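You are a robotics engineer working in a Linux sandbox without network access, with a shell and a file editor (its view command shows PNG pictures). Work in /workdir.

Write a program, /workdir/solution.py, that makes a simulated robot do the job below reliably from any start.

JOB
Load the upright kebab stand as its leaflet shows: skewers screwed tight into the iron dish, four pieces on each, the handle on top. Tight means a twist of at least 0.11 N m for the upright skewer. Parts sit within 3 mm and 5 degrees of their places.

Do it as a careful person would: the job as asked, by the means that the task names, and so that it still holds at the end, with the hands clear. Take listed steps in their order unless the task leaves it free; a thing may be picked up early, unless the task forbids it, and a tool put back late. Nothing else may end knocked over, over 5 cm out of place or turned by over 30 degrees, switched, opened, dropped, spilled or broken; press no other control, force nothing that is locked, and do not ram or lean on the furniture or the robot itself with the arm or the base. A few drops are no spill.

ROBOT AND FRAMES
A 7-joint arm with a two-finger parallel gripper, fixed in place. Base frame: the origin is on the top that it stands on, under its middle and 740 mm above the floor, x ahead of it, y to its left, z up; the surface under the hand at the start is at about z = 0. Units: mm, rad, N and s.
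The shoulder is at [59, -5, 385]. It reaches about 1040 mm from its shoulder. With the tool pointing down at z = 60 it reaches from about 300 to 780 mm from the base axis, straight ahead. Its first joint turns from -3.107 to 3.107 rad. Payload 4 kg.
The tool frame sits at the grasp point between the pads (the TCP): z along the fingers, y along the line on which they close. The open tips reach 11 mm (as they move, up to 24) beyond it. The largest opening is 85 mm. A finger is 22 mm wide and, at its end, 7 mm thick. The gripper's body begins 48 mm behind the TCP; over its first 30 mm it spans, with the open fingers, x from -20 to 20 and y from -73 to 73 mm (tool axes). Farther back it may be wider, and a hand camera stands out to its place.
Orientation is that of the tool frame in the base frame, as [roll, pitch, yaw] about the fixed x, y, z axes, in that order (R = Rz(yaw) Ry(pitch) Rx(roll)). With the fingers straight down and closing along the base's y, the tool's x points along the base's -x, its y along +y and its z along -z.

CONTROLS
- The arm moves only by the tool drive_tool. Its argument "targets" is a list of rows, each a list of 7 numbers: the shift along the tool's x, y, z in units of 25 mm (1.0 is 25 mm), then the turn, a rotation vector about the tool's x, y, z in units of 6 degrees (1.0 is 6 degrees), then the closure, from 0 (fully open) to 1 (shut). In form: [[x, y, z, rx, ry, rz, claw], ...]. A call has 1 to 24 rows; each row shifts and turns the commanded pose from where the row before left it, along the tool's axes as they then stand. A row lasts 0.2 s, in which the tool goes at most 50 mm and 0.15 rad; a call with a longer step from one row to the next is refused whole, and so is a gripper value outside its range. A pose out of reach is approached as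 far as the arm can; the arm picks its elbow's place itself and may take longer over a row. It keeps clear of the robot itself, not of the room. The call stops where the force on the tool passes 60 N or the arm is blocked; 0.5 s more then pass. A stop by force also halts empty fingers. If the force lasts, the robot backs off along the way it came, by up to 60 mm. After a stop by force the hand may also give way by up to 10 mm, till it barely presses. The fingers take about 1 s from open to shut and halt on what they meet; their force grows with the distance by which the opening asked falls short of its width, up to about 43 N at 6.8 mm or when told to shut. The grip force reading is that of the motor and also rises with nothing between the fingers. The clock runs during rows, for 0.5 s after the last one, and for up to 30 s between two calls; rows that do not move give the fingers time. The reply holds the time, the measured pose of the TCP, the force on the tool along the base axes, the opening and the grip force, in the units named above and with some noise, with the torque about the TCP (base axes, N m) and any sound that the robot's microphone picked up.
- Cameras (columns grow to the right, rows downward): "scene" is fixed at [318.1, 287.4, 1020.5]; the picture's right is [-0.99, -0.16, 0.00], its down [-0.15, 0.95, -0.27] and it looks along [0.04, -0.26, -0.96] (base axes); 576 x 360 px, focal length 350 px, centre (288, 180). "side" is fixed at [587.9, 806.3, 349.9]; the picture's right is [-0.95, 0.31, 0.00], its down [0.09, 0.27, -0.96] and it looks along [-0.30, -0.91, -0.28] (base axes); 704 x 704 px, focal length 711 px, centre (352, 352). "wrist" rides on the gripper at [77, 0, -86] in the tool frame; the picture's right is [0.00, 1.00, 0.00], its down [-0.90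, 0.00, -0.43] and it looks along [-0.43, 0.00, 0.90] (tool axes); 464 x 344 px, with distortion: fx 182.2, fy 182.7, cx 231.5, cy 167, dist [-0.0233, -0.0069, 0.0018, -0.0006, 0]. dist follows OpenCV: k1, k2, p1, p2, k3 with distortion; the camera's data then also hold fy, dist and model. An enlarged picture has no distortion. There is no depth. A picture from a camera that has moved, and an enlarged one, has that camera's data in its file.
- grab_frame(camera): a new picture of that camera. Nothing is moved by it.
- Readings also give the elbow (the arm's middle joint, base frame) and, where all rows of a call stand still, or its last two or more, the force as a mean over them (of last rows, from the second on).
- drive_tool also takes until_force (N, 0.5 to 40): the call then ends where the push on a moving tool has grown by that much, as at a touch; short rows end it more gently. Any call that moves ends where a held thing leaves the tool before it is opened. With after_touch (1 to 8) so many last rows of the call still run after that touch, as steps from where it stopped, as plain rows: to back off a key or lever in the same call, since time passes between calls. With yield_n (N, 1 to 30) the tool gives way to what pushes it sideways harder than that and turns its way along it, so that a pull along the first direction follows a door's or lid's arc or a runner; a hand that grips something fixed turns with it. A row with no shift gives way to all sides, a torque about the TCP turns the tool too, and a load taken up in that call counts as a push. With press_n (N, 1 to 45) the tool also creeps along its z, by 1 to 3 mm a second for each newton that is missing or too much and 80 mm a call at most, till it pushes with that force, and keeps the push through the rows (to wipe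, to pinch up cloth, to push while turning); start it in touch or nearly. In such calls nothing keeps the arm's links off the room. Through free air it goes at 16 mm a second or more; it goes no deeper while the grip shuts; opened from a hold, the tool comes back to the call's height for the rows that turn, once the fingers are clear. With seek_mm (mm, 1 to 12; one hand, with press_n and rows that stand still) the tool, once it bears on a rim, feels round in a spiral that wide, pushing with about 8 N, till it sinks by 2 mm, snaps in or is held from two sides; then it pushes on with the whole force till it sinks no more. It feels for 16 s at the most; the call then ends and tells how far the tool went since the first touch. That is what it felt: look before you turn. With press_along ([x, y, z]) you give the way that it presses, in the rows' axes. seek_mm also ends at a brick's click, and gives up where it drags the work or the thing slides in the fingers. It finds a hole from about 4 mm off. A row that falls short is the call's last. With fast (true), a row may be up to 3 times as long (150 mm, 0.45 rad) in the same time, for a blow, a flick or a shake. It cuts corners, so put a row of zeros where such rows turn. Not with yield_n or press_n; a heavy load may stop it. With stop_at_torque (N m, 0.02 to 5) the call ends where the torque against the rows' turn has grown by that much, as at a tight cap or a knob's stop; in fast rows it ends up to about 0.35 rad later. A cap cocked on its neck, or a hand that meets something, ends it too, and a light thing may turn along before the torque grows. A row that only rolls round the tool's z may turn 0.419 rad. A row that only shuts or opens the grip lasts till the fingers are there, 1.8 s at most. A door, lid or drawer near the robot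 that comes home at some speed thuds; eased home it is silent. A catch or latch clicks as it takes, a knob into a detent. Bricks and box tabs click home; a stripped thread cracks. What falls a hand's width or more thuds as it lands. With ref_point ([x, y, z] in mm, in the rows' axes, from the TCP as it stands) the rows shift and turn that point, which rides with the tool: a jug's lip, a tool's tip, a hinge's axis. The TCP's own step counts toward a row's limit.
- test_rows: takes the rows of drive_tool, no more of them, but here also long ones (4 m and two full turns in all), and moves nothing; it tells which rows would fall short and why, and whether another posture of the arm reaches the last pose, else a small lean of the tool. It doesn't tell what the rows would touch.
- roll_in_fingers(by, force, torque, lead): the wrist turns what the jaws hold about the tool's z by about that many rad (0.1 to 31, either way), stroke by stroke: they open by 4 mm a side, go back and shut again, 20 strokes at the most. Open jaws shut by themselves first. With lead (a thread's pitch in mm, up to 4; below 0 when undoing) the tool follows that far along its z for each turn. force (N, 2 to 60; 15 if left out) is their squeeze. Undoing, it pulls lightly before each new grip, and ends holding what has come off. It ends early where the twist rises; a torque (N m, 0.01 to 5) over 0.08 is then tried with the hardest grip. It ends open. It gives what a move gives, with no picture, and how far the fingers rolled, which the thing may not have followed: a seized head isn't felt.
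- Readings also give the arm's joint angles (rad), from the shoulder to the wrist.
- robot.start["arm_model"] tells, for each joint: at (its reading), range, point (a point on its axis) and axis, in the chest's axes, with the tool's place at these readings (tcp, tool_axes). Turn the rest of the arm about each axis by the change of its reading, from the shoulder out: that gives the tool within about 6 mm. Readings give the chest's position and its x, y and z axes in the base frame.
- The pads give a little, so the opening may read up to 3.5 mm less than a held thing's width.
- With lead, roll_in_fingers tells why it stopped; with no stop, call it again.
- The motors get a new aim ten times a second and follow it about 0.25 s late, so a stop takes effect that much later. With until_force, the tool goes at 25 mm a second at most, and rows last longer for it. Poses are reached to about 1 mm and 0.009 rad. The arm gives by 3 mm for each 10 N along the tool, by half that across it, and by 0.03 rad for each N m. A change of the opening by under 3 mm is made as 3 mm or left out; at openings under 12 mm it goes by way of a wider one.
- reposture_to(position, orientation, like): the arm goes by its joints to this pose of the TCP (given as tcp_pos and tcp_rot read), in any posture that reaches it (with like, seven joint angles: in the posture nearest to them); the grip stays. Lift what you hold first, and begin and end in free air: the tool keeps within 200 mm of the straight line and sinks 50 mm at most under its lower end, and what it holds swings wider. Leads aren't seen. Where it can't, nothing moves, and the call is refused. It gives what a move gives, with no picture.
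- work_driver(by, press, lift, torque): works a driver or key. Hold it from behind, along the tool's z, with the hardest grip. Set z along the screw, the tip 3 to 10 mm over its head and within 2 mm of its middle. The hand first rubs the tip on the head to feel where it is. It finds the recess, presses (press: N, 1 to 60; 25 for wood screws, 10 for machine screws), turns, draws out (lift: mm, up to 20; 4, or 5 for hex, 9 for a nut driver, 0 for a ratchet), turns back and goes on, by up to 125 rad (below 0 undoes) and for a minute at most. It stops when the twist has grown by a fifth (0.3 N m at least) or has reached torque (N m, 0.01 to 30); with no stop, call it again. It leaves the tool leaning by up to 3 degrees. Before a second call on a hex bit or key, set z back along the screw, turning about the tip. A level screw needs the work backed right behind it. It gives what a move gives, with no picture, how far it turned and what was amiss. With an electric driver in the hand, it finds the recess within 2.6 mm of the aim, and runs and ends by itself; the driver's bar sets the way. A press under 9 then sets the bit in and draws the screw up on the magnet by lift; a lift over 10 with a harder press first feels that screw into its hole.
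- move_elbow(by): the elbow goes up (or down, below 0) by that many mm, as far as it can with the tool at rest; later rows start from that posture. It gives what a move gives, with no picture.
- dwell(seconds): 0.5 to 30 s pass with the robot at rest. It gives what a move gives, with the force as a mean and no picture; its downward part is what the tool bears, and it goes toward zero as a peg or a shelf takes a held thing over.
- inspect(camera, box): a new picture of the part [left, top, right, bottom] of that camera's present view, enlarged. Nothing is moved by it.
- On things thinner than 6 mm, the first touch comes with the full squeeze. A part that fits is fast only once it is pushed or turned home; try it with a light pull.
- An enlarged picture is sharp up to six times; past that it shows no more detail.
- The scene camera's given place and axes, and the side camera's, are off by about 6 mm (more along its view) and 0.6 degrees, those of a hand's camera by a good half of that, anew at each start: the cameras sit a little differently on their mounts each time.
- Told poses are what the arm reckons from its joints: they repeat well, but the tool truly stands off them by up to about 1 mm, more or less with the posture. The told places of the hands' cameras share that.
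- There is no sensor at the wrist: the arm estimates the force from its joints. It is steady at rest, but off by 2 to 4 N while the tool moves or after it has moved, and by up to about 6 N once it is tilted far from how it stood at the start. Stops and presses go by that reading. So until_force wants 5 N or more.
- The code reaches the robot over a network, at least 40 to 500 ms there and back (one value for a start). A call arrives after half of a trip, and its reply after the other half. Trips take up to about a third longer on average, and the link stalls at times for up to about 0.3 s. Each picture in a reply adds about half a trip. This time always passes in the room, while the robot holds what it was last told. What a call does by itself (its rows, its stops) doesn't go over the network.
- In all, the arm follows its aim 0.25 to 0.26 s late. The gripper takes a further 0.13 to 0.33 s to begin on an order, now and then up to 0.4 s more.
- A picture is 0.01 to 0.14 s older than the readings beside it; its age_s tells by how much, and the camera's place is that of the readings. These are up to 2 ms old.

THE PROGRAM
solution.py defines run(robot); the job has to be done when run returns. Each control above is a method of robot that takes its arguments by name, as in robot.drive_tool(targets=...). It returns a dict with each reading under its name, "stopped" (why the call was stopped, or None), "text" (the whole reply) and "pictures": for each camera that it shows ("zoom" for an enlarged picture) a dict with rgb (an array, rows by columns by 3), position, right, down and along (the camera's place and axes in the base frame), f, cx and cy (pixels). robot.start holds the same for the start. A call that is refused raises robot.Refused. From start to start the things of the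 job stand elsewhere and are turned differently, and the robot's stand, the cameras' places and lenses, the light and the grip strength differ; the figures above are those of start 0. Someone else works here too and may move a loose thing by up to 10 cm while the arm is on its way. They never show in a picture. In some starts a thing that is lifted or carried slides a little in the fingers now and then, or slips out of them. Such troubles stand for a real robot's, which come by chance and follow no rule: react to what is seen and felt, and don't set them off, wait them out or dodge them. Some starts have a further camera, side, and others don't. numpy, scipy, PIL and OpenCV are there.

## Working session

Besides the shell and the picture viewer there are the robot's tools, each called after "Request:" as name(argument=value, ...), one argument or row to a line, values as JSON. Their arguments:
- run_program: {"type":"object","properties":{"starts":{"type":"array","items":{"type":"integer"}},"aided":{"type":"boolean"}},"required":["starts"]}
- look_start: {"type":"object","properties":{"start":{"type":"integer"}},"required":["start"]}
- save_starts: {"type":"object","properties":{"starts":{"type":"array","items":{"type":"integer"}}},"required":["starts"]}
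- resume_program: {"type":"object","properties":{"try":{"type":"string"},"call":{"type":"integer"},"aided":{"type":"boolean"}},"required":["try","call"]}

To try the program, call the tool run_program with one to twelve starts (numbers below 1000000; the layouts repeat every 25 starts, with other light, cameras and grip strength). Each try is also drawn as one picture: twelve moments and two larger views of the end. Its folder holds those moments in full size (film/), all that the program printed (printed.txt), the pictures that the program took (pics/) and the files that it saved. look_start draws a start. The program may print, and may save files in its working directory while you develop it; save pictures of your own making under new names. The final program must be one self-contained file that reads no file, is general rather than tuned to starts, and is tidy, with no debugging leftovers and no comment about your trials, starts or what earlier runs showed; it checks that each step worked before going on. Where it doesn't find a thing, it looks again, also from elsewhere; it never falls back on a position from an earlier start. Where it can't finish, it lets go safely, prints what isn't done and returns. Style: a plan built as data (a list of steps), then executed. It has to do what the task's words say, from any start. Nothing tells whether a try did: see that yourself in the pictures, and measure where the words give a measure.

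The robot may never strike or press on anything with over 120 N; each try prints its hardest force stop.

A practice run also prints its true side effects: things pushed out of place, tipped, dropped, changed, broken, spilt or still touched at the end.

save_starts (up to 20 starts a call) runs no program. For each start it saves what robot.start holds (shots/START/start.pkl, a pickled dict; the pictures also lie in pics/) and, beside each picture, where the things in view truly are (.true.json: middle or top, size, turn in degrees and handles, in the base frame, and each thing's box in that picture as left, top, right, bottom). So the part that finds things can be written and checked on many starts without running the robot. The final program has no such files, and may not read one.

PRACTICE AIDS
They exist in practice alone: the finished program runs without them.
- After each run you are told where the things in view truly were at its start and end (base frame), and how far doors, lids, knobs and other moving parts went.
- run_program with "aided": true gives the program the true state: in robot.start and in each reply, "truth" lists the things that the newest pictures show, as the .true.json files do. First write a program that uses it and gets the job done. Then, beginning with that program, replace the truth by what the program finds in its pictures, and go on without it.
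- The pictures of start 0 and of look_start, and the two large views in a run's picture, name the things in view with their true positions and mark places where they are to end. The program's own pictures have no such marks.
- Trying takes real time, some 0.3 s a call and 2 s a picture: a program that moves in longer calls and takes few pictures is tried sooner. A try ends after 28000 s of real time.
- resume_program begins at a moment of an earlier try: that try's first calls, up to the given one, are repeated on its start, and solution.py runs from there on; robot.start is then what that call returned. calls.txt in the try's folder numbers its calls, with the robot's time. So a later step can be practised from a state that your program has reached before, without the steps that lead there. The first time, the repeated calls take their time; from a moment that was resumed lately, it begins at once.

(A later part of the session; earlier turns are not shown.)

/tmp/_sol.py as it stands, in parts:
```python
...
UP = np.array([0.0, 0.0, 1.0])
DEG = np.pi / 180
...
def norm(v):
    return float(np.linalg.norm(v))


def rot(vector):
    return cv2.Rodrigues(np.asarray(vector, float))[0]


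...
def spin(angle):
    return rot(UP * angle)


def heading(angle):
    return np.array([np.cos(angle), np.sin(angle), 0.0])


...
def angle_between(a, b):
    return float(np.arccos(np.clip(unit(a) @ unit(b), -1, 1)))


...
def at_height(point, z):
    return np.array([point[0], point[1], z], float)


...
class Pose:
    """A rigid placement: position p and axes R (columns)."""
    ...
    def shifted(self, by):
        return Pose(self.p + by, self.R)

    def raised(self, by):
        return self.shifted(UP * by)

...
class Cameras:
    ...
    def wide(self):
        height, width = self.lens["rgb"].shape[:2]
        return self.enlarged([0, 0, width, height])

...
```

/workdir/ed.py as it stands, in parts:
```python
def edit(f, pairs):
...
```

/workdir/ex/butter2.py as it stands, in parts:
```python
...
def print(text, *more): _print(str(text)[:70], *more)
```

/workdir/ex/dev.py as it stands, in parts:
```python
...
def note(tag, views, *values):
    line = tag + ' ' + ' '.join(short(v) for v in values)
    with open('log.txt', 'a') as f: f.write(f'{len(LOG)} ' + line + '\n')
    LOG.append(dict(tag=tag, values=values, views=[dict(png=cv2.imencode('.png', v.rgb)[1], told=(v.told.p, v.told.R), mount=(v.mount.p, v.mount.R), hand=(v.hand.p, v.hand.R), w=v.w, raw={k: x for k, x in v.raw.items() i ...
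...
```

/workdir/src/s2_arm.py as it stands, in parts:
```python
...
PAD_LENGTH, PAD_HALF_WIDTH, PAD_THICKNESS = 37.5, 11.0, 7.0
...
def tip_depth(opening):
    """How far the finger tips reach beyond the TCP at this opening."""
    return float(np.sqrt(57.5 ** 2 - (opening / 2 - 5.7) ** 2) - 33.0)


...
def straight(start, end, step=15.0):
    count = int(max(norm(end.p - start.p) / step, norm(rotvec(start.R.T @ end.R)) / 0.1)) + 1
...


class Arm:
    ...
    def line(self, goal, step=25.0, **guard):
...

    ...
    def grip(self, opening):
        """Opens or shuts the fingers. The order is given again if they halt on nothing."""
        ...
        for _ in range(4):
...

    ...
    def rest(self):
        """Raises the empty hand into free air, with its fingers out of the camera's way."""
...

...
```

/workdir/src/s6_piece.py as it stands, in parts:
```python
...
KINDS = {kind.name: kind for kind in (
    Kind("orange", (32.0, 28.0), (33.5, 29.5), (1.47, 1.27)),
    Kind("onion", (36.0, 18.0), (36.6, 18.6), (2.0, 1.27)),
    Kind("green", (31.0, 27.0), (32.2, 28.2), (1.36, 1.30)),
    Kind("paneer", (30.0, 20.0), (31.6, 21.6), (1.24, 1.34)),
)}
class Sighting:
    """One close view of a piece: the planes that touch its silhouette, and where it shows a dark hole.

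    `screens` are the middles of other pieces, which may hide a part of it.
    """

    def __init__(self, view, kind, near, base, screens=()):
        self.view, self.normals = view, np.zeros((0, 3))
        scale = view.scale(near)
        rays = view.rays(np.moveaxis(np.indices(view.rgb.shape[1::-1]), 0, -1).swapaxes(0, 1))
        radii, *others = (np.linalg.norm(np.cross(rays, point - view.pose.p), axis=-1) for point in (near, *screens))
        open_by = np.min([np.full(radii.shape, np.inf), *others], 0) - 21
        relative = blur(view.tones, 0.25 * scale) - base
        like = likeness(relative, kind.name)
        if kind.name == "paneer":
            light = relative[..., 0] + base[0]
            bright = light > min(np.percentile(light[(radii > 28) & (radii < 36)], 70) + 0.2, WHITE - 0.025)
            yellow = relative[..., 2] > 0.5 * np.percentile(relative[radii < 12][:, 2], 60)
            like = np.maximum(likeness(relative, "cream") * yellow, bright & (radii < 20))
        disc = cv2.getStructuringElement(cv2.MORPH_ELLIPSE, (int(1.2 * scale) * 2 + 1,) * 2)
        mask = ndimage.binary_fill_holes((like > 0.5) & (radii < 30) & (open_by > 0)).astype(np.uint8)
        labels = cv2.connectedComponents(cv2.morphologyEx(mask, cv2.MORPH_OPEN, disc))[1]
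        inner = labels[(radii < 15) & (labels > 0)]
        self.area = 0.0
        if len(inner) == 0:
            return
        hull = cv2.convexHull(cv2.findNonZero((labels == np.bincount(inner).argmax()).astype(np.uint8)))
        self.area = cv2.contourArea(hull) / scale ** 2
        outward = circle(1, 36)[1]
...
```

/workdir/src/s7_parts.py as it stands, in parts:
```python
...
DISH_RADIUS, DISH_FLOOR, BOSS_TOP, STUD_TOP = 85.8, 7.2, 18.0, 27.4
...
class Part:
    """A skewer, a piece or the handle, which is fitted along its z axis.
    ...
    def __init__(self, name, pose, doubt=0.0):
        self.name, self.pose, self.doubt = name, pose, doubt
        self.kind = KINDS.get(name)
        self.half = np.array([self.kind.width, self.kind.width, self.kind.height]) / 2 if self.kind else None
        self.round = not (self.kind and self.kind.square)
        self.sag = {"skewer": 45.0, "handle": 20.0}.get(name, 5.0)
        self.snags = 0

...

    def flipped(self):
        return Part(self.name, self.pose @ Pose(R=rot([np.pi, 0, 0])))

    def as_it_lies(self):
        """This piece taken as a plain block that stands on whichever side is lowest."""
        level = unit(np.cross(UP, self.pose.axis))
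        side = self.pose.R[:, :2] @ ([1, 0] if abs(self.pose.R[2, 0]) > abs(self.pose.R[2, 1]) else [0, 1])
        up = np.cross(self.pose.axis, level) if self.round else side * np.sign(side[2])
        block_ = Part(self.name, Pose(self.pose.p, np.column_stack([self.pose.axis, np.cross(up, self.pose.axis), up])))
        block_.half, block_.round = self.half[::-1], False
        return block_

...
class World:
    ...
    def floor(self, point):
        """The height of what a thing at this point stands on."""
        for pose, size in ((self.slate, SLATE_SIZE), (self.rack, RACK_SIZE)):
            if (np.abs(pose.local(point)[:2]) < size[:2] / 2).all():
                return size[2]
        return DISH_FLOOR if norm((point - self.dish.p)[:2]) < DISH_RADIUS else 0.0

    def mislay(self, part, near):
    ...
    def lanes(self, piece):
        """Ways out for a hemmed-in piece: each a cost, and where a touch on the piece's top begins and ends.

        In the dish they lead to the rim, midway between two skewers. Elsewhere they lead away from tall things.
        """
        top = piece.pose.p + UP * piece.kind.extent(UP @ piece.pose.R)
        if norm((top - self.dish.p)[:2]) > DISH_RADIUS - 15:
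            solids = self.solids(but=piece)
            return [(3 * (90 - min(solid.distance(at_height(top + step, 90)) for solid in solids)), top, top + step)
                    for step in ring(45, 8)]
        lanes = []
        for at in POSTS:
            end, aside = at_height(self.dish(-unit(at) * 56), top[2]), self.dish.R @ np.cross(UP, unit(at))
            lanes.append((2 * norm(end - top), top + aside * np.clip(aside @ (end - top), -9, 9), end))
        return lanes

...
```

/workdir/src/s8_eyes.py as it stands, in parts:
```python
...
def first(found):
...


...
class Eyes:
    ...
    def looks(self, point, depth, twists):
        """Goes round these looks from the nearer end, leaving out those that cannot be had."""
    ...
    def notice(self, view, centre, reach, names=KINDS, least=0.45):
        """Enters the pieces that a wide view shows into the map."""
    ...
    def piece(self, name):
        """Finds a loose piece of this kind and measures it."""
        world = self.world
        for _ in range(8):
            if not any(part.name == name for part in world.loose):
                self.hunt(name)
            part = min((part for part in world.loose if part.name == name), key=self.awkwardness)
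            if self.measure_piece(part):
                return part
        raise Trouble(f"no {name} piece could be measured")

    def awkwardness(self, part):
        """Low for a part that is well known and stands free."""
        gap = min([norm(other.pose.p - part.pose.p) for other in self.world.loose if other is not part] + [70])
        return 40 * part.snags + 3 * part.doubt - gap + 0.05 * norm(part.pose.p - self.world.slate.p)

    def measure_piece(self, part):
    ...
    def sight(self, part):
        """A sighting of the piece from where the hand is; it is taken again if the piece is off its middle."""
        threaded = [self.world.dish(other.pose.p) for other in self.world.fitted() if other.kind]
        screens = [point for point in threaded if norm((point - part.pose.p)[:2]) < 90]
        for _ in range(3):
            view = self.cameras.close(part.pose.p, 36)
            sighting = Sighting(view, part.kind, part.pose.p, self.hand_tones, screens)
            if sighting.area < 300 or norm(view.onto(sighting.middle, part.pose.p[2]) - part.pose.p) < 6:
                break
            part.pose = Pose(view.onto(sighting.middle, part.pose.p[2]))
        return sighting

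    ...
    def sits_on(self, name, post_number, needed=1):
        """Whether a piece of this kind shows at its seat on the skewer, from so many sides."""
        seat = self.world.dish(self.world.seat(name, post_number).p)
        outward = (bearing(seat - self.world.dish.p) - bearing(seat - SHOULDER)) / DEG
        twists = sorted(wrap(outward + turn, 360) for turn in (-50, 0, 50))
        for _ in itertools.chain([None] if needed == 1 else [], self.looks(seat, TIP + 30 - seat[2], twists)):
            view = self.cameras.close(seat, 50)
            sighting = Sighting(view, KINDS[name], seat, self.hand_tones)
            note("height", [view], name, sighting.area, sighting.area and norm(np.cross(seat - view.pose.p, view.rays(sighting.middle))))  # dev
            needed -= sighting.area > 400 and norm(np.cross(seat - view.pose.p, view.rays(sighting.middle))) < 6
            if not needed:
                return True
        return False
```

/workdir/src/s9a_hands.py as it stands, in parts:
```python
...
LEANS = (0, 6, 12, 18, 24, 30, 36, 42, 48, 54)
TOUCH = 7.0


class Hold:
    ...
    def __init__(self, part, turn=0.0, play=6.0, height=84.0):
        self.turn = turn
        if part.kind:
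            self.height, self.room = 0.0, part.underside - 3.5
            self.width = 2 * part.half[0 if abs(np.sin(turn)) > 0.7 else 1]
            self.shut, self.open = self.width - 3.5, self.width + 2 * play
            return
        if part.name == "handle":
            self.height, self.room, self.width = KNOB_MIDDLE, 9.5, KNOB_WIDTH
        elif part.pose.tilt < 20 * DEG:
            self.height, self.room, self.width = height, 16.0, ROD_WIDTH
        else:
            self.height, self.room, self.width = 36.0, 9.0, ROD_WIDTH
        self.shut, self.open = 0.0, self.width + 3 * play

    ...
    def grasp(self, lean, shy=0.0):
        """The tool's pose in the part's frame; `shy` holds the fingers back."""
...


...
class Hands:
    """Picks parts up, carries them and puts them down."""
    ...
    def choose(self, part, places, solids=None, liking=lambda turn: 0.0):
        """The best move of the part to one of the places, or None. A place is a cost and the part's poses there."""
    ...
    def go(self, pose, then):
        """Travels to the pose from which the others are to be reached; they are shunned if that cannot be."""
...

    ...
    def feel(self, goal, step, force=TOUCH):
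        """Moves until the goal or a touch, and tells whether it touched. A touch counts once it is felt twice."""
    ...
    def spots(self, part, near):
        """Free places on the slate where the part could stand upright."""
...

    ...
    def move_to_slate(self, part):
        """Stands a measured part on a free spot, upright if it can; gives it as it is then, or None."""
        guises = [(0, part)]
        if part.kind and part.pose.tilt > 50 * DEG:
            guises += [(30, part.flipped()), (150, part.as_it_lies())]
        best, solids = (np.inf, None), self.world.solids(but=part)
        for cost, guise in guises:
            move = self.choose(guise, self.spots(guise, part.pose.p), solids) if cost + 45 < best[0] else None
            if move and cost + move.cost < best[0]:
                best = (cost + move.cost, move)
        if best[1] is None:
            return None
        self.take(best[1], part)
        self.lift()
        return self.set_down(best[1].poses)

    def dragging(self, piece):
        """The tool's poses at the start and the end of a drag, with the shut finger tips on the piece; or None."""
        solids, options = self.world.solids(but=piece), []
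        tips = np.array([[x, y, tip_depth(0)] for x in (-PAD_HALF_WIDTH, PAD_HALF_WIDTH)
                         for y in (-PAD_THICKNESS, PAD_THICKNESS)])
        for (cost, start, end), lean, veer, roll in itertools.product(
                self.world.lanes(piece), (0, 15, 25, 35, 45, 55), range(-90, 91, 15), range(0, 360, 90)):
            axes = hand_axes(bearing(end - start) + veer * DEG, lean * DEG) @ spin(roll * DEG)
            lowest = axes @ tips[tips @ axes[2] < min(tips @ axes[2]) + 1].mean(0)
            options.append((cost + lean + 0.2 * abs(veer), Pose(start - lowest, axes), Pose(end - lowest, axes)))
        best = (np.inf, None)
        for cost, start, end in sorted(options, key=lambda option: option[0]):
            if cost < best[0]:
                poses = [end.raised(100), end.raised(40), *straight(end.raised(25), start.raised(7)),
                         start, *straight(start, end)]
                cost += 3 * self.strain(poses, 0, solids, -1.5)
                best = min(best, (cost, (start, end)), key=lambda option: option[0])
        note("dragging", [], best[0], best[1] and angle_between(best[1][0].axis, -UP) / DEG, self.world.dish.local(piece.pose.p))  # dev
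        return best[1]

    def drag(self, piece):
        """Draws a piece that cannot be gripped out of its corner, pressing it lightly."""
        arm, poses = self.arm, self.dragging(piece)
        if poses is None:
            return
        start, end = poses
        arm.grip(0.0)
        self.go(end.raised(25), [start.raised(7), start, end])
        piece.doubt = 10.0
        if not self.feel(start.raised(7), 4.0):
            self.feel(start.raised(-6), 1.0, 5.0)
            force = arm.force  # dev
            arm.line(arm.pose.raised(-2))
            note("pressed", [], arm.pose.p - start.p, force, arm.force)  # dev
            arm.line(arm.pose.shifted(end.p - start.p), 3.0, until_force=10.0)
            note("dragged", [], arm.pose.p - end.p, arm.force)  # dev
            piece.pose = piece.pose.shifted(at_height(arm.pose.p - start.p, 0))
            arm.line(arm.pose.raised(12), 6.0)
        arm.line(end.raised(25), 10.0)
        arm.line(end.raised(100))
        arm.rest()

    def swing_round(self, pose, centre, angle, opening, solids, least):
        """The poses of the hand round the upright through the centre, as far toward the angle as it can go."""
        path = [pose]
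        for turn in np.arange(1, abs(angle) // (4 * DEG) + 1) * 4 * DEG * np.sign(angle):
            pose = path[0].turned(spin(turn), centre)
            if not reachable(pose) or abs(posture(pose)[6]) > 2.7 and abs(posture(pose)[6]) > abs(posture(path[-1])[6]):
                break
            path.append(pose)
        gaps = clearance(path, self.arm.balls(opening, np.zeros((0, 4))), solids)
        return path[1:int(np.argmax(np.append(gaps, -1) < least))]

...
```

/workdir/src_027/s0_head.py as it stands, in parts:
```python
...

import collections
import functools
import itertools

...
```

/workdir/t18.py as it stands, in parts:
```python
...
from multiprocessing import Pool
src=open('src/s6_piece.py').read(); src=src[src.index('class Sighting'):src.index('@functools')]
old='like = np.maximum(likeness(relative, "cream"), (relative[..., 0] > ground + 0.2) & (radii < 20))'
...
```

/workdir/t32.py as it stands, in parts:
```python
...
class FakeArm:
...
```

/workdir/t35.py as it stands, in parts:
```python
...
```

```bash
cd /workdir; for s in 600 603 609 614; do echo "== $s"; grep -E "DROP|truth|dragging|pressed|dragged|blocked|STOP" runs/028_start$s/log.txt | cut -c1-105 | awk '{k=$2} {c[k]++} c[k]<=9' | head -34; done
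```

```text
== 600
101 DROP orange [ -2.34 -12.73 188.45]
103 truth [[-14.0, 12.0, 23.0]]
142 dragging 102.19 15.00 [-15.62  11.89  24.2 ]
145 pressed [-0.3  -0.47 -4.42] [1.  0.8 2.7] [0.83 0.9  5.56]
146 dragged [ 0.91 -0.77 -6.72] [0.7 1.6 0.5]
147 truth [[-24.0, 40.0, 48.0], [-13.0, 13.0, 23.0], [48.0, -0.0, 48.0]]
153 dragging 113.76 25.00 [-13.88  13.98  24.22]
155 pressed [ 0.15 -0.21 -5.4 ] [ 0.9 -0.1  2.9] [0.65 0.02 7.34]
156 dragged [-0.39 -0.59 -8.5 ] [1.  0.7 0.5]
157 truth [[-24.0, 40.0, 48.0], [-14.0, 13.0, 23.0], [48.0, -0.0, 48.0]]
163 dragging 111.31 25.00 [-15.35  14.19  23.98]
166 pressed [-0.2  -0.63 -4.69] [-0.3 -0.6  1.7] [-0.07 -0.49  4.56]
167 dragged [23.88 24.33 -4.69] [1.  0.  3.1]
168 truth [[-24.0, 40.0, 48.0], [-15.0, 12.0, 23.0], [48.0, -0.0, 48.0]]
173 dragging 109.69 15.00 [-15.53  13.36  23.99]
176 pressed [-0.23 -0.69 -3.82] [1.3 0.6 2. ] [1.09 0.76 5.55]
177 dragged [ 0.82 -0.68 -6.02] [1.  0.6 0.4]
178 truth [[-24.0, 40.0, 48.0], [-15.0, 12.0, 23.0], [48.0, -0.0, 48.0]]
184 dragging 110.54 25.00 [-15.86  14.15  23.69]
187 pressed [ 0.57 -0.08 -4.27] [1.2 1.  2.2] [1.35 1.04 5.39]
188 dragged [ 0.88  0.33 -6.67] [1.1 0.  0.8]
189 truth [[-24.0, 40.0, 48.0], [-14.0, 13.0, 23.0], [48.0, -0.0, 48.0]]
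198 dragging 112.97 25.00 [-15.    14.35  23.96]
201 pressed [-0.58 -0.47 -4.41] [1.2 0.2 1.5] [1.03 0.14 4.7 ]
202 dragged [-0.22 -0.56 -7.11] [0.9 0.4 1.4]
203 truth [[-24.0, 40.0, 48.0], [-14.0, 14.0, 23.0], [48.0, -0.0, 48.0]]
209 dragging 114.70 25.00 [-14.34  14.47  24.49]
211 pressed [-0.02  0.23 -5.58] [ 2.1 -1.4  3.8] [ 0.96 -1.49  8.71]
212 dragged [-0.33  0.84 -7.78] [0.5 0.2 0. ]
213 truth [[-24.0, 40.0, 48.0], [-14.0, 14.0, 23.0], [48.0, -0.0, 48.0]]
219 dragging 117.06 25.00 [-13.92  14.74  24.33]
222 pressed [-0.1  -0.43 -5.37] [2.2 0.2 2.6] [ 1.91 -0.25  6.58]
223 dragged [ 0.26 -0.95 -7.07] [ 0.1  0.8 -0.3]
224 truth [[-24.0, 40.0, 48.0], [-14.0, 13.0, 23.0], [48.0, -0.0, 48.0]]
== 603
102 blocked [-0.04  0.08 -6.45] [-0.8  0.4 -0.1]
147 STOP stopped in row 5: the held thing left the tool; the commanded pose is now the measured one
156 DROP onion [ -4.85   4.5  184.22]
158 truth [[-5.0, 4.0, 16.0]]
168 STOP stopped in row 8: the held thing left the tool; the commanded pose is now the measured one
186 DROP onion [  8.81   9.61 183.03]
188 truth [[-24.0, -42.0, 71.0], [-5.0, 5.0, 16.0], [28.0, 52.0, 16.0]]
225 dragging 168.99 25.00 [-5.33  4.7  15.78]
228 pressed [-0.45 -0.3  -2.79] [-1.3 -0.4 -0.4] [-1.59 -0.51  3.5 ]
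229 dragged [ 0.02  0.17 -2.59] [ 0.3 -0.8  1.7]
231 truth [[-25.0, -42.0, 70.0], [-56.0, 4.0, 15.0], [-24.0, 41.0, 70.0]]
283 DROP green [  2.53   9.56 188.78]
285 truth [[3.0, 9.0, 21.0], [-23.0, -41.0, 94.0], [-24.0, 39.0, 94.0]]
294 dragging 157.73 25.00 [ 3.49 10.34 21.37]
295 pressed [ 1.09 -0.32 -4.23] [0.9 3.5 1. ] [0.32 2.95 5.02]
296 dragged [ 0.76 -1.1  -4.53] [ 0.2 -1.5  7.7]
297 truth [[25.0, 48.0, 21.0], [-23.0, -41.0, 94.0], [-24.0, 39.0, 94.0]]
337 DROP paneer [ -9.44  -2.71 184.24]
339 truth [[-9.0, -3.0, 17.0], [-24.0, -41.0, 117.0]]
349 STOP stopped in row 11: the held thing left the tool; the commanded pose is now the measured one
371 dragging 176.56 25.00 [-9.89 -2.53 16.6 ]
374 pressed [ 0.4   0.19 -3.03] [0.  0.5 1.1] [0.13 0.03 4.33]
375 dragged [ 1.91  0.07 -2.93] [3.4 0.  3.9]
376 truth [[-55.0, -3.0, 17.0], [-23.0, 40.0, 117.0], [-25.0, -41.0, 117.0]]
380 dragging 19.96 15.00 [-55.43  -2.41  17.08]
383 pressed [ 0.   -0.25 -2.14] [-0.9  2.  -0.3] [-1.04  1.59  2.97]
384 dragged [ 0.58 -0.29 -2.14] [-0.9  1.7  2.9]
385 truth [[-55.0, -3.0, 17.0], [-23.0, 40.0, 117.0], [-25.0, -41.0, 117.0]]
389 dragging 19.67 15.00 [-55.68  -2.31  17.2 ]
392 pressed [ 0.65  0.83 -2.35] [-2.3 -0.7 -0.6] [-2.23 -1.1   2.53]
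393 dragged [ 0.98  0.81 -2.35] [-2.3 -0.9  2.7]
394 truth [[-56.0, -4.0, 17.0], [-23.0, 40.0, 117.0], [-25.0, -41.0, 117.0]]
398 dragging 20.55 15.00 [-55.71  -2.76  17.12]
401 pressed [-0.21 -0.17 -2.28] [-0.3  1.4 -0.7] [-0.11  1.14  2.23]
== 609
97 DROP orange [  0.09   0.66 189.86]
99 truth [[-0.0, 0.0, 20.0], [91.0, -99.0, 15.0]]
138 dragging 139.84 25.00 [-0.08  0.47 23.26]
139 pressed [-0.2  -1.11 -5.74] [-1.9  0.6  6.4] [-2.53  0.54 11.78]
140 dragged [ 0.71  0.3  -5.54] [1.5 2.4 9.7]
141 truth [[-57.0, 1.0, 21.0], [47.0, -0.0, 48.0], [-22.0, 40.0, 48.0]]
185 DROP green [ -8.91   4.13 189.35]
187 truth [[-19.0, 11.0, 21.0]]
227 dragging 133.14 55.00 [-18.38  10.54  20.93]
230 pressed [ 0.54 -0.26 -2.37] [-0.8  1.3  4.8] [-1.06  1.71  6.88]
231 dragged [-0.37 -1.45 -5.07] [0.6 1.9 2.1]
232 truth [[-30.0, 6.0, 24.0], [47.0, -1.0, 94.0], [-24.0, 40.0, 94.0]]
278 DROP paneer [ -6.66  -8.82 184.03]
280 truth [[-24.0, 41.0, 117.0], [47.0, 1.0, 117.0], [-5.0, -7.0, 17.0]]
289 dragging 169.41 25.00 [-5.53 -6.74 16.22]
292 pressed [-0.13 -0.84 -2.36] [-1.2  0.   3.6] [-0.81 -0.25  7.29]
293 dragged [ 0.12 -0.72 -1.86] [-0.6  2.6  5.9]
294 truth [[-24.0, 41.0, 117.0], [47.0, 1.0, 117.0], [-56.0, -7.0, 17.0]]
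316 dragging 30.81 15.00 [-55.15  -7.86  16.43]
319 pressed [-1.   -0.8  -1.21] [-1.8  1.1  4.1] [-1.6   1.1   7.35]
320 dragged [-0.22 -0.46 -1.21] [-1.6  0.9  7.4]
321 truth [[-24.0, 41.0, 117.0], [47.0, 1.0, 117.0], [-55.0, -9.0, 17.0]]
325 dragging 31.70 15.00 [-55.1   -8.3   16.67]
328 pressed [-0.95 -0.02 -1.64] [-2.   0.6  8.1] [-3.44  0.05  6.01]
329 dragged [-0.42  0.14 -1.74] [-1.5 -0.9  6.9]
330 truth [[-24.0, 41.0, 117.0], [47.0, 1.0, 117.0], [-54.0, -9.0, 17.0]]
334 dragging 33.94 15.00 [-54.64  -8.61  16.26]
337 pressed [-1.07 -0.11 -1.53] [ 0.3 -0.9  3.1] [-0.98 -0.17  8.35]
338 dragged [ 0.08  0.44 -1.63] [0.5 0.2 9.4]
339 truth [[-24.0, 41.0, 117.0], [47.0, 1.0, 117.0], [-55.0, -9.0, 17.0]]
343 dragging 32.48 15.00 [-55.13  -8.7   16.67]
346 pressed [-0.81 -0.51 -2.64] [0.1 0.3 4.9] [-1.03  0.98  8.16]
347 dragged [-0.22 -0.26 -2.24] [-1.4  0.7  7.1]
352 dragging 31.48 15.00 [-55.2   -8.2   16.54]
== 614
106 DROP orange [ -7.56  -5.58 188.55]
108 truth [[-24.0, 41.0, 48.0], [-9.0, -5.0, 21.0]]
130 dragging 125.02 25.00 [-7.67 -4.18 22.98]
133 pressed [-0.18 -0.03 -5.  ] [2.4 1.6 5.6] [ 2.05  1.72 10.59]
134 dragged [-0.83 -0.81 -5.  ] [2.4 1.5 7.6]
135 truth [[47.0, -1.0, 48.0], [-23.0, 42.0, 48.0], [-57.0, -5.0, 21.0]]
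152 DROP onion [  9.49   7.29 183.16]
154 truth [[8.0, 11.0, 16.0]]
163 DROP onion [  4.89  -1.   183.39]
165 truth [[8.0, 12.0, 16.0], [6.0, -33.0, 22.0]]
207 dragging 126.56 45.00 [ 6.25 14.01 15.94]
210 pressed [ 0.75  0.6  -3.09] [ 1.5 -0.8  1.1] [ 1.92 -0.99  4.56]
211 dragged [-0.62  0.24 -2.99] [ 1.  -3.5  5.2]
212 truth [[26.0, 51.0, 16.0], [46.0, 1.0, 71.0], [-24.0, 43.0, 71.0]]
225 DROP green [  2.86   0.3  188.28]
227 truth [[3.0, 1.0, 20.0]]
262 dragging 179.92 25.00 [ 1.09  3.65 20.71]
265 pressed [-0.09  0.55 -3.78] [1.1 0.1 1.4] [1.25 0.47 4.9 ]
266 dragged [-0.62 -1.18 -3.68] [ 0.2 -1.9  5.6]
267 truth [[46.0, -0.0, 94.0], [27.0, 47.0, 21.0], [-22.0, 42.0, 94.0]]
287 DROP paneer [ -5.1   -3.8  183.56]
289 truth [[-5.0, -4.0, 17.0]]
324 dragging 166.71 55.00 [-6.35 -2.71 17.11]
327 pressed [-0.26  0.17 -2.09] [ 0.7 -1.5  2.3] [-0.2  -1.51  5.57]
328 dragged [-0.61 -0.9  -3.99] [ 1.2 -0.2 -0.4]
329 truth [[-7.0, -2.0, 17.0], [47.0, -0.0, 117.0], [-23.0, 44.0, 117.0]]
334 dragging 165.65 55.00 [-6.61 -2.71 16.78]
337 pressed [ 0.2  -0.1  -2.06] [ 0.  -0.8  2.3] [-0.25 -0.88  5.71]
338 dragged [-0.41 -0.   -4.46] [ 2.8 -0.6  0.3]
344 dragging 149.72 55.00 [-9.84 -4.97 16.5 ]
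347 pressed [-0.88  0.19 -1.58] [ 1.3 -0.1  2.8] [ 1.32 -0.63  5.66]
348 dragged [-0.51 -0.5  -2.18] [ 1.8 -0.5  0.3]
354 dragging 159.86 55.00 [-7.97 -5.23 17.09]
357 pressed [-0.54 -0.28 -2.37] [ 0.9 -0.8  2.2] [ 0.4  -1.42  4.92]
```

```bash
cd /workdir; echo == 617; awk '$1>=92 && $1<=140' runs/028_start617/log.txt | cut -c1-120; echo == 620; grep -B9 -A6 "struck" runs/028_start620/log.txt | cut -c1-140; for s in 603 607 620; do echo == $s; grep -B5 "TROUBLE the part has slipped" runs/028_start$s/log.txt | cut -c1-110 | grep -v "TROUBLE\|STEP"; done
```

```text
== 617
92 pinch 37.00 40.00 7 0.40 -1.88 False False
93 STEP thread the orange piece on skewer 1 627.50
94 piece orange [1155, 1252, 1154] 0.27 [ 455.92 -182.84   27.05] 4.74
95 choose orange (4, 0, np.float64(44.0)) 
96 take orange 30.90 5.80 [-0.33 -0.35  0.82]
97 DROP orange [  4.76  -2.26 188.76]
98 EXTRA {} ['heard: thud']
99 truth [[6.0, -3.0, 21.0]]
100 TROUBLE x 
101 STEP thread the orange piece on skewer 1 677.50
102 height orange 0.00 0.00
103 height orange 0.00 0.00
104 height orange 0.00 0.00
105 piece orange [1221, 1105, 1199] 0.33 [ 370.9  -187.14   27.  ] 5.07
106 choose orange (4, 0, np.float64(44.0)) 
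107 take orange 30.90 6.30 [0.48 0.   0.17]
108 stand 0.81 [0.3  0.07 0.04] 0.24
109 slip orange [-0.25  0.    0.  ] 0.83 
110 thread [0. 0. 0.] 105.28 [-0.9 -1.1  0.3] 30.90
111 release 43.78
112 height orange 1130.42 0.77
113 STEP square the orange piece on skewer 1 746.40
114 choose orange (45, 24, np.float64(44.0)) 
115 stand 0.80 [0.23 0.13 0.37] 0.18
116 square orange 30.90 6.20 [-0.55 -1.72  1.01]
117 STEP thread the orange piece on skewer 2 765.80
118 piece orange [1176, 1085, 1130] 0.43 [ 499.25 -112.88   14.6 ] 3.00
119 choose orange (3, 0, np.float64(44.0)) 
120 take orange 30.90 6.20 [-0.27  0.19 -0.03]
121 stand 0.79 [-0.27 -0.16 -0.15] -0.18
122 slip orange [-0.25  0.25  0.  ] 0.91 
123 thread [0. 0. 0.] 105.94 [-0.6 -1.1  0.1] 30.90
124 release 43.84
125 height orange 1482.24 6.18
126 height orange 1480.27 6.34
127 height orange 1472.37 6.29
128 height orange 1543.48 6.21
129 TROUBLE the orange piece is not in its place 
130 STEP thread the orange piece on skewer 2 833.00
131 height orange 1549.66 6.16
132 height orange 1486.34 6.10
133 height orange 1480.60 6.24
134 piece orange [1213, 1100, 1098] 0.22 [ 182.14 -281.36   22.87] 4.49
135 choose orange None 
136 choose orange None 
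137 piece orange [1617, 1908, 0] 0.49 [ 221.85 -268.04   48.79] 12.90
138 dragging 132.41 25.00 [ 4.59 -1.83 23.02]
139 STOP stopped in row 5: the held thing left the tool; the commanded pose is now the measured one
140 felt stopped in row 13: the force on the tool changed by as much  1.87
== 620
123 stand 0.85 [-0.24 -0.06  0.27] -0.16
124 square orange 31.70 14.10 [ 2.2  -3.23  1.12]
125 STEP thread the orange piece on skewer 2 890.20
126 piece orange [1137, 1158, 1283] 0.45 [ 284.79 -249.24   25.11] 2.68
127 choose orange None 
128 choose orange None 
129 dragging 112.90 15.00 [-10.69   7.66  24.79]
130 pressed [ 1.64 -0.47 -6.56] [ 1.1 -2.1  1. ] [ 0.83 -2.16  4.46]
131 STOP stopped in row 6: the force on the tool passed its limit at 60 N (the readings are from after the stop); the commanded pose is now 
132 TROUBLE the hand has struck something 
133 STEP thread the orange piece on skewer 2 943.80
134 piece orange [1189, 1146, 1045] 0.51 [ 583.69 -121.43   14.99] 0.00
135 choose orange (3, 0, np.float64(44.0)) 
136 take orange 30.40 10.30 [-0.01  0.41 -0.14]
137 stand 0.84 [-0.71  3.33 -0.18] 1.49
138 slip orange [3.   0.25 0.01] 0.91 
== 603
144 piece onion [1093, 1107, 1103] 0.05 [280.47 472.77  21.47] 1.50
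145 choose onion (3, 0, np.float64(48.0)) 
146 take onion 34.70 4.50 [ 0.16  0.29 -0.16]
147 STOP stopped in row 5: the held thing left the tool; the commanded pose is now the measured one
--
164 piece onion [1104, 1103, 1095] 0.04 [281.3  472.02  21.48] 1.50
165 choose onion (3, 0, np.float64(48.0)) 
166 take onion 34.70 4.90 [-0.32 -0.19 -0.75]
167 EXTRA {} ['heard: thud']
168 STOP stopped in row 8: the held thing left the tool; the commanded pose is now the measured one
--
345 piece paneer [981, 996, 978] 0.08 [417.51 608.07  10.64] 3.35
346 choose paneer (65, -6, np.float64(42.0)) 
347 take paneer 28.80 5.40 [-0.6  -0.36 -0.4 ]
348 EXTRA {} ['heard: thud']
349 STOP stopped in row 11: the held thing left the tool; the commanded pose is now the measured one
== 607
298 piece paneer [962, 1008, 995] 0.09 [ 655.11 -165.96    9.74] 3.00
299 choose paneer (6, 0, np.float64(42.0)) 
300 take paneer 28.80 6.90 [0.04 0.35 0.19]
301 STOP stopped in row 8: the held thing left the tool; the commanded pose is now the measured one
== 620
267 piece paneer [990, 1017, 962] 0.09 [ 655.7  -256.49   10.  ] 2.12
268 choose paneer (5, 0, np.float64(42.0)) 
269 take paneer 28.80 8.10 [ 0.16  0.24 -0.66]
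270 STOP stopped in row 8: the held thing left the tool; the commanded pose is now the measured one
--
276 piece paneer [1021, 1019, 978] 0.13 [ 509.88 -457.42    9.76] 3.35
277 choose paneer (6, 0, np.float64(42.0)) 
278 take paneer 28.40 8.00 [-0.22 -0.01 -0.1 ]
279 EXTRA {} ['heard: thud']
280 STOP stopped in row 8: the held thing left the tool; the commanded pose is now the measured one
```

```bash
cd /workdir; python - <<'E'
from ed import edit
edit('src/s0_head.py',[("import collections\n","import collections\nimport copy\n")])
edit('src/s6_piece.py',[
('''    `screens` are the middles of other pieces, which may hide a part of it.
''','''    It is looked for within the reach of a point; `screens` are the middles of pieces that may hide a part of it.
'''),
("def __init__(self, view, kind, near, base, screens=()):","def __init__(self, view, kind, near, base, reach, screens=()):"),
("(radii < 30) & (open_by > 0)","(radii < reach) & (open_by > 0)")])
edit('src/s7_parts.py',[
('''        self.round = not (self.kind and self.kind.square)
''','''        self.round = not (self.kind and self.kind.square)
        self.corners = self.kind.powers[0] if self.kind else 2.0
'''),
('''    def flipped(self):
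''','''    def width(self, turn):
        """The width of a piece between fingers that close square to this direction."""
        return 2 * float(np.linalg.norm(self.half[:2] * [np.sin(turn), np.cos(turn)], self.corners))

    def askew(self):
        """This piece, to be gripped from any side, even by its corners."""
        piece = copy.copy(self)
        piece.round = True
        return piece

    def flipped(self):
'''),
("        block_.half, block_.round = self.half[::-1], False\n","        block_.half, block_.round, block_.corners = self.half[::-1], False, self.kind.powers[1]\n"),
("        return DISH_FLOOR if norm((point - self.dish.p)[:2]) < DISH_RADIUS else 0.0\n",
'''        return DISH_FLOOR if self.in_dish(point) else 0.0

    def in_dish(self, point):
        return norm((point - self.dish.p)[:2]) < DISH_RADIUS
'''),
("        if norm((top - self.dish.p)[:2]) > DISH_RADIUS - 15:\n","        if not self.in_dish(top):\n"),
])
edit('src/s8_eyes.py',[
("self.hand_tones, screens)","self.hand_tones, 30, screens)"),
("Sighting(view, KINDS[name], seat, self.hand_tones)","Sighting(view, KINDS[name], seat, self.hand_tones, 24)"),
('''        """Finds a loose piece of this kind and measures it."""
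        world = self.world
''','''        """Finds a loose piece of this kind and measures it. One that has fallen into the dish comes first."""
        world = self.world
        if world.lost.pop(name, None) is not None:
            for _ in self.looks(world.dish.p, 240, (-90, 90)):
                self.notice(self.cameras.wide(), world.dish.p, 120, [name], 0.3)
'''),
('''        return 40 * part.snags + 3 * part.doubt - gap + 0.05 * norm(part.pose.p - self.world.slate.p)
''','''        urgency = 250 * self.world.in_dish(part.pose.p)
        return 40 * part.snags + 3 * part.doubt - gap - urgency + 0.05 * norm(part.pose.p - self.world.slate.p)
'''),
])
edit('src/s9a_hands.py',[
("TOUCH = 7.0\n","TOUCH = 7.0\nDRAG_PRESS = 6.0\n"),
('''            self.height, self.room = 0.0, part.underside - 3.5
            self.width = 2 * part.half[0 if abs(np.sin(turn)) > 0.7 else 1]
''','''            self.height, self.room, self.width = 0.0, min(part.underside - 2.5, 10.5), part.width(turn)
'''),
('''            guises += [(30, part.flipped()), (150, part.as_it_lies())]
''','''            guises += [(30, part.flipped()), (150, part.as_it_lies()), (450, part.as_it_lies().askew())]
        elif not part.round:
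            guises += [(300, part.askew())]
'''),
('''        tips = np.array([[x, y, tip_depth(0)] for x in (-PAD_HALF_WIDTH, PAD_HALF_WIDTH)
                         for y in (-PAD_THICKNESS, PAD_THICKNESS)])
''','''        corners = [[PAD_HALF_WIDTH, PAD_THICKNESS, tip_depth(0)], [7.5, 13, tip_depth(0) - 7]]
        tips = np.vstack([np.multiply(corners, [x, y, 1]) for x in (-1, 1) for y in (-1, 1)])
'''),
(("    def drag(self, piece):","    def swing_round(self"),'''    def drag(self, piece):
        """Draws a piece that cannot be gripped out of its corner, step by step under a light press."""
        arm, poses = self.arm, self.dragging(piece)
        if poses is None:
            return
        start, end = poses
        arm.grip(0.0)
        self.go(end.raised(25), [start.raised(7), start, end])
        self.shunned.append(end)
        piece.doubt = 10.0
        if not self.feel(start.raised(7), 4.0):
            self.feel(start.raised(-6), 1.0, 5.0)
            height = touch = arm.pose.p[2]
            for pose in [start, *straight(start, end, 4.0)]:
                height = max(height + max(0.3 * (arm.force[2] - DRAG_PRESS), -1.5), touch - 4)
                arm.line(Pose(at_height(pose.p, height), pose.R), 4.0)
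                note("dragged", [], round(norm((arm.pose.p - end.p)[:2])), arm.pose.p[2] - start.p[2], arm.force)  # dev
                if norm(arm.force[:2]) > 2 * DRAG_PRESS:
                    break
            piece.pose = piece.pose.shifted(at_height(arm.pose.p - start.p, 0) / 2)
            arm.line(arm.pose.raised(10), 6.0)
        arm.line(end.raised(25), 10.0)
        arm.line(end.raised(100))
        arm.rest()

'''),
])
E
sed -i 's/self.hand_tones, scr)/self.hand_tones,30,scr)/' t35.py
cat > t37.py <<'E'
from t32 import *
for r,level,name in (('025_start405',13,'paneer'),):
    w=world(r,level); h=Hands(FakeArm(),w,None); print(r,w.dish.p,[len(s) for s in w.stacks])
    for az,rad in ((60,56),(180,56),(300,46),(188,56)):
      for side in (0,1):
        row=[]
        for turn in (0,30,45):
            R=spin(w.dish.yaw+(az+turn)*DEG)@rot([side*np.pi/2,0,0])
            part=Part(name,Pose(w.dish(heading(az*DEG)*rad+UP*(DISH_FLOOR+(15 if side else 10))),R)); t=time.time()
            g=(part.as_it_lies() if side else part).askew()
            m=h.choose(g,h.spots(g,part.pose.p)); row.append(('%3d/%d w%.1f'%(m.cost,angle_between(m.grasp.axis,-UP)/DEG,m.hold.width) if m else '  -  ')+' %.0fs'%(time.time()-t))
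        print(az,rad,side,' | '.join(row))
E
python t37.py; grep -B4 "not between" runs/028_start609/log.txt runs/028_start603/log.txt | cut -d/ -f3 | cut -c1-110; python build.py; python lint.py
```

```text
025_start405 [ 225.11 -213.37   -0.15] [4, 5, 4]
60 56 0 179/36 w36.1 7s | 179/36 w36.1 7s | 180/36 w33.5 7s
60 56 1  58/42 w23.4 5s |  62/42 w29.9 5s |  62/42 w31.2 5s
180 56 0  21/11 w30.0 3s |  20/11 w36.1 3s |  20/11 w37.1 3s
180 56 1  14/11 w20.0 3s |  14/11 w27.1 3s |  14/11 w29.9 3s
300 46 0  33/23 w30.0 6s |  33/23 w36.1 6s |  33/23 w37.1 6s
300 46 1  29/23 w20.0 7s |  29/23 w27.1 7s |  31/23 w29.9 8s
188 56 0  28/17 w30.0 4s |  27/17 w36.1 4s |  27/17 w37.1 4s
188 56 1  21/11 w23.4 4s |  27/17 w27.1 4s |  27/17 w29.9 4s
log.txt-295 piece paneer [995, 1008, 980] 0.06 [ 220.85 -267.58   16.54] 3.00
log.txt-296 choose paneer (210, -42, np.float64(42.0)) 
log.txt-297 choose paneer (209, -42, np.float64(42.0)) 
log.txt-298 take paneer 26.80 0.00 [ 0.21 -0.24 -0.12]
log.txt:299 TROUBLE the paneer is not between the fingers 
--
log.txt-304 piece paneer [988, 1005, 988] 0.09 [ 221.17 -267.43   16.43] 1.50
log.txt-305 choose paneer (291, -42, np.float64(42.0)) 
log.txt-306 choose paneer (289, -42, np.float64(42.0)) 
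log.txt-307 take paneer 27.20 1.00 [-0.11  0.93 -1.08]
log.txt:308 TROUBLE the paneer is not between the fingers 
--
log.txt-196 choose onion None 
log.txt-197 piece onion [1123, 1062, 1111] 0.10 [356.98 282.87  16.89] 2.12
log.txt-198 choose onion (124, 24, np.float64(48.0)) 
log.txt-199 take onion 32.80 0.10 [-0.45 -0.18  0.12]
log.txt:200 TROUBLE the onion is not between the fingers 
--
log.txt-204 height onion 396.77 21.43
log.txt-205 piece onion [1107, 1064, 1133] 0.16 [356.71 282.61  16.6 ] 3.35
log.txt-206 choose onion (126, 24, np.float64(48.0)) 
log.txt-207 take onion 32.80 0.00 [ 0.29 -0.04 -0.42]
log.txt:208 TROUBLE the onion is not between the fingers 
unused def run
unused local edges _eye
```

```bash
cd /workdir; ls; wc -l solution.py keep_027.py src/*
```

```text
build.py
dims.py
ed.py
ex
keep_020.py
keep_025.py
keep_027.py
lib.py
lint.py
m1.py
m2.py
mont.py
mounts.pkl
pics
runs
shots
solution.py
src
src_027
start0
t1.py
t10.py
t11.py
t12.py
t13.py
t14.py
t15.py
t16.py
t17.py
t18.py
t19.py
t2.py
t20.py
t21.py
t22.py
t23.py
t24.py
t25.py
t26.py
t27.py
t28.py
t29.py
t3.py
t30.py
t31.py
t32.py
t33.py
t34.py
t35.py
t36.py
t37.py
t4.py
t5.py
t6.py
t7.py
t8.py
t9.py
truths.txt
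v
  2489 solution.py
  2394 keep_027.py
    15 src/s0_head.py
   185 src/s1_geom.py
   336 src/s2_arm.py
   172 src/s3_view.py
   169 src/s4_fit.py
   120 src/s5_map.py
   132 src/s6_piece.py
   193 src/s7_parts.py
   442 src/s8_eyes.py
   312 src/s9a_hands.py
   387 src/s9b_job.py
    58 src/s9c_plan.py
  7404 total
```

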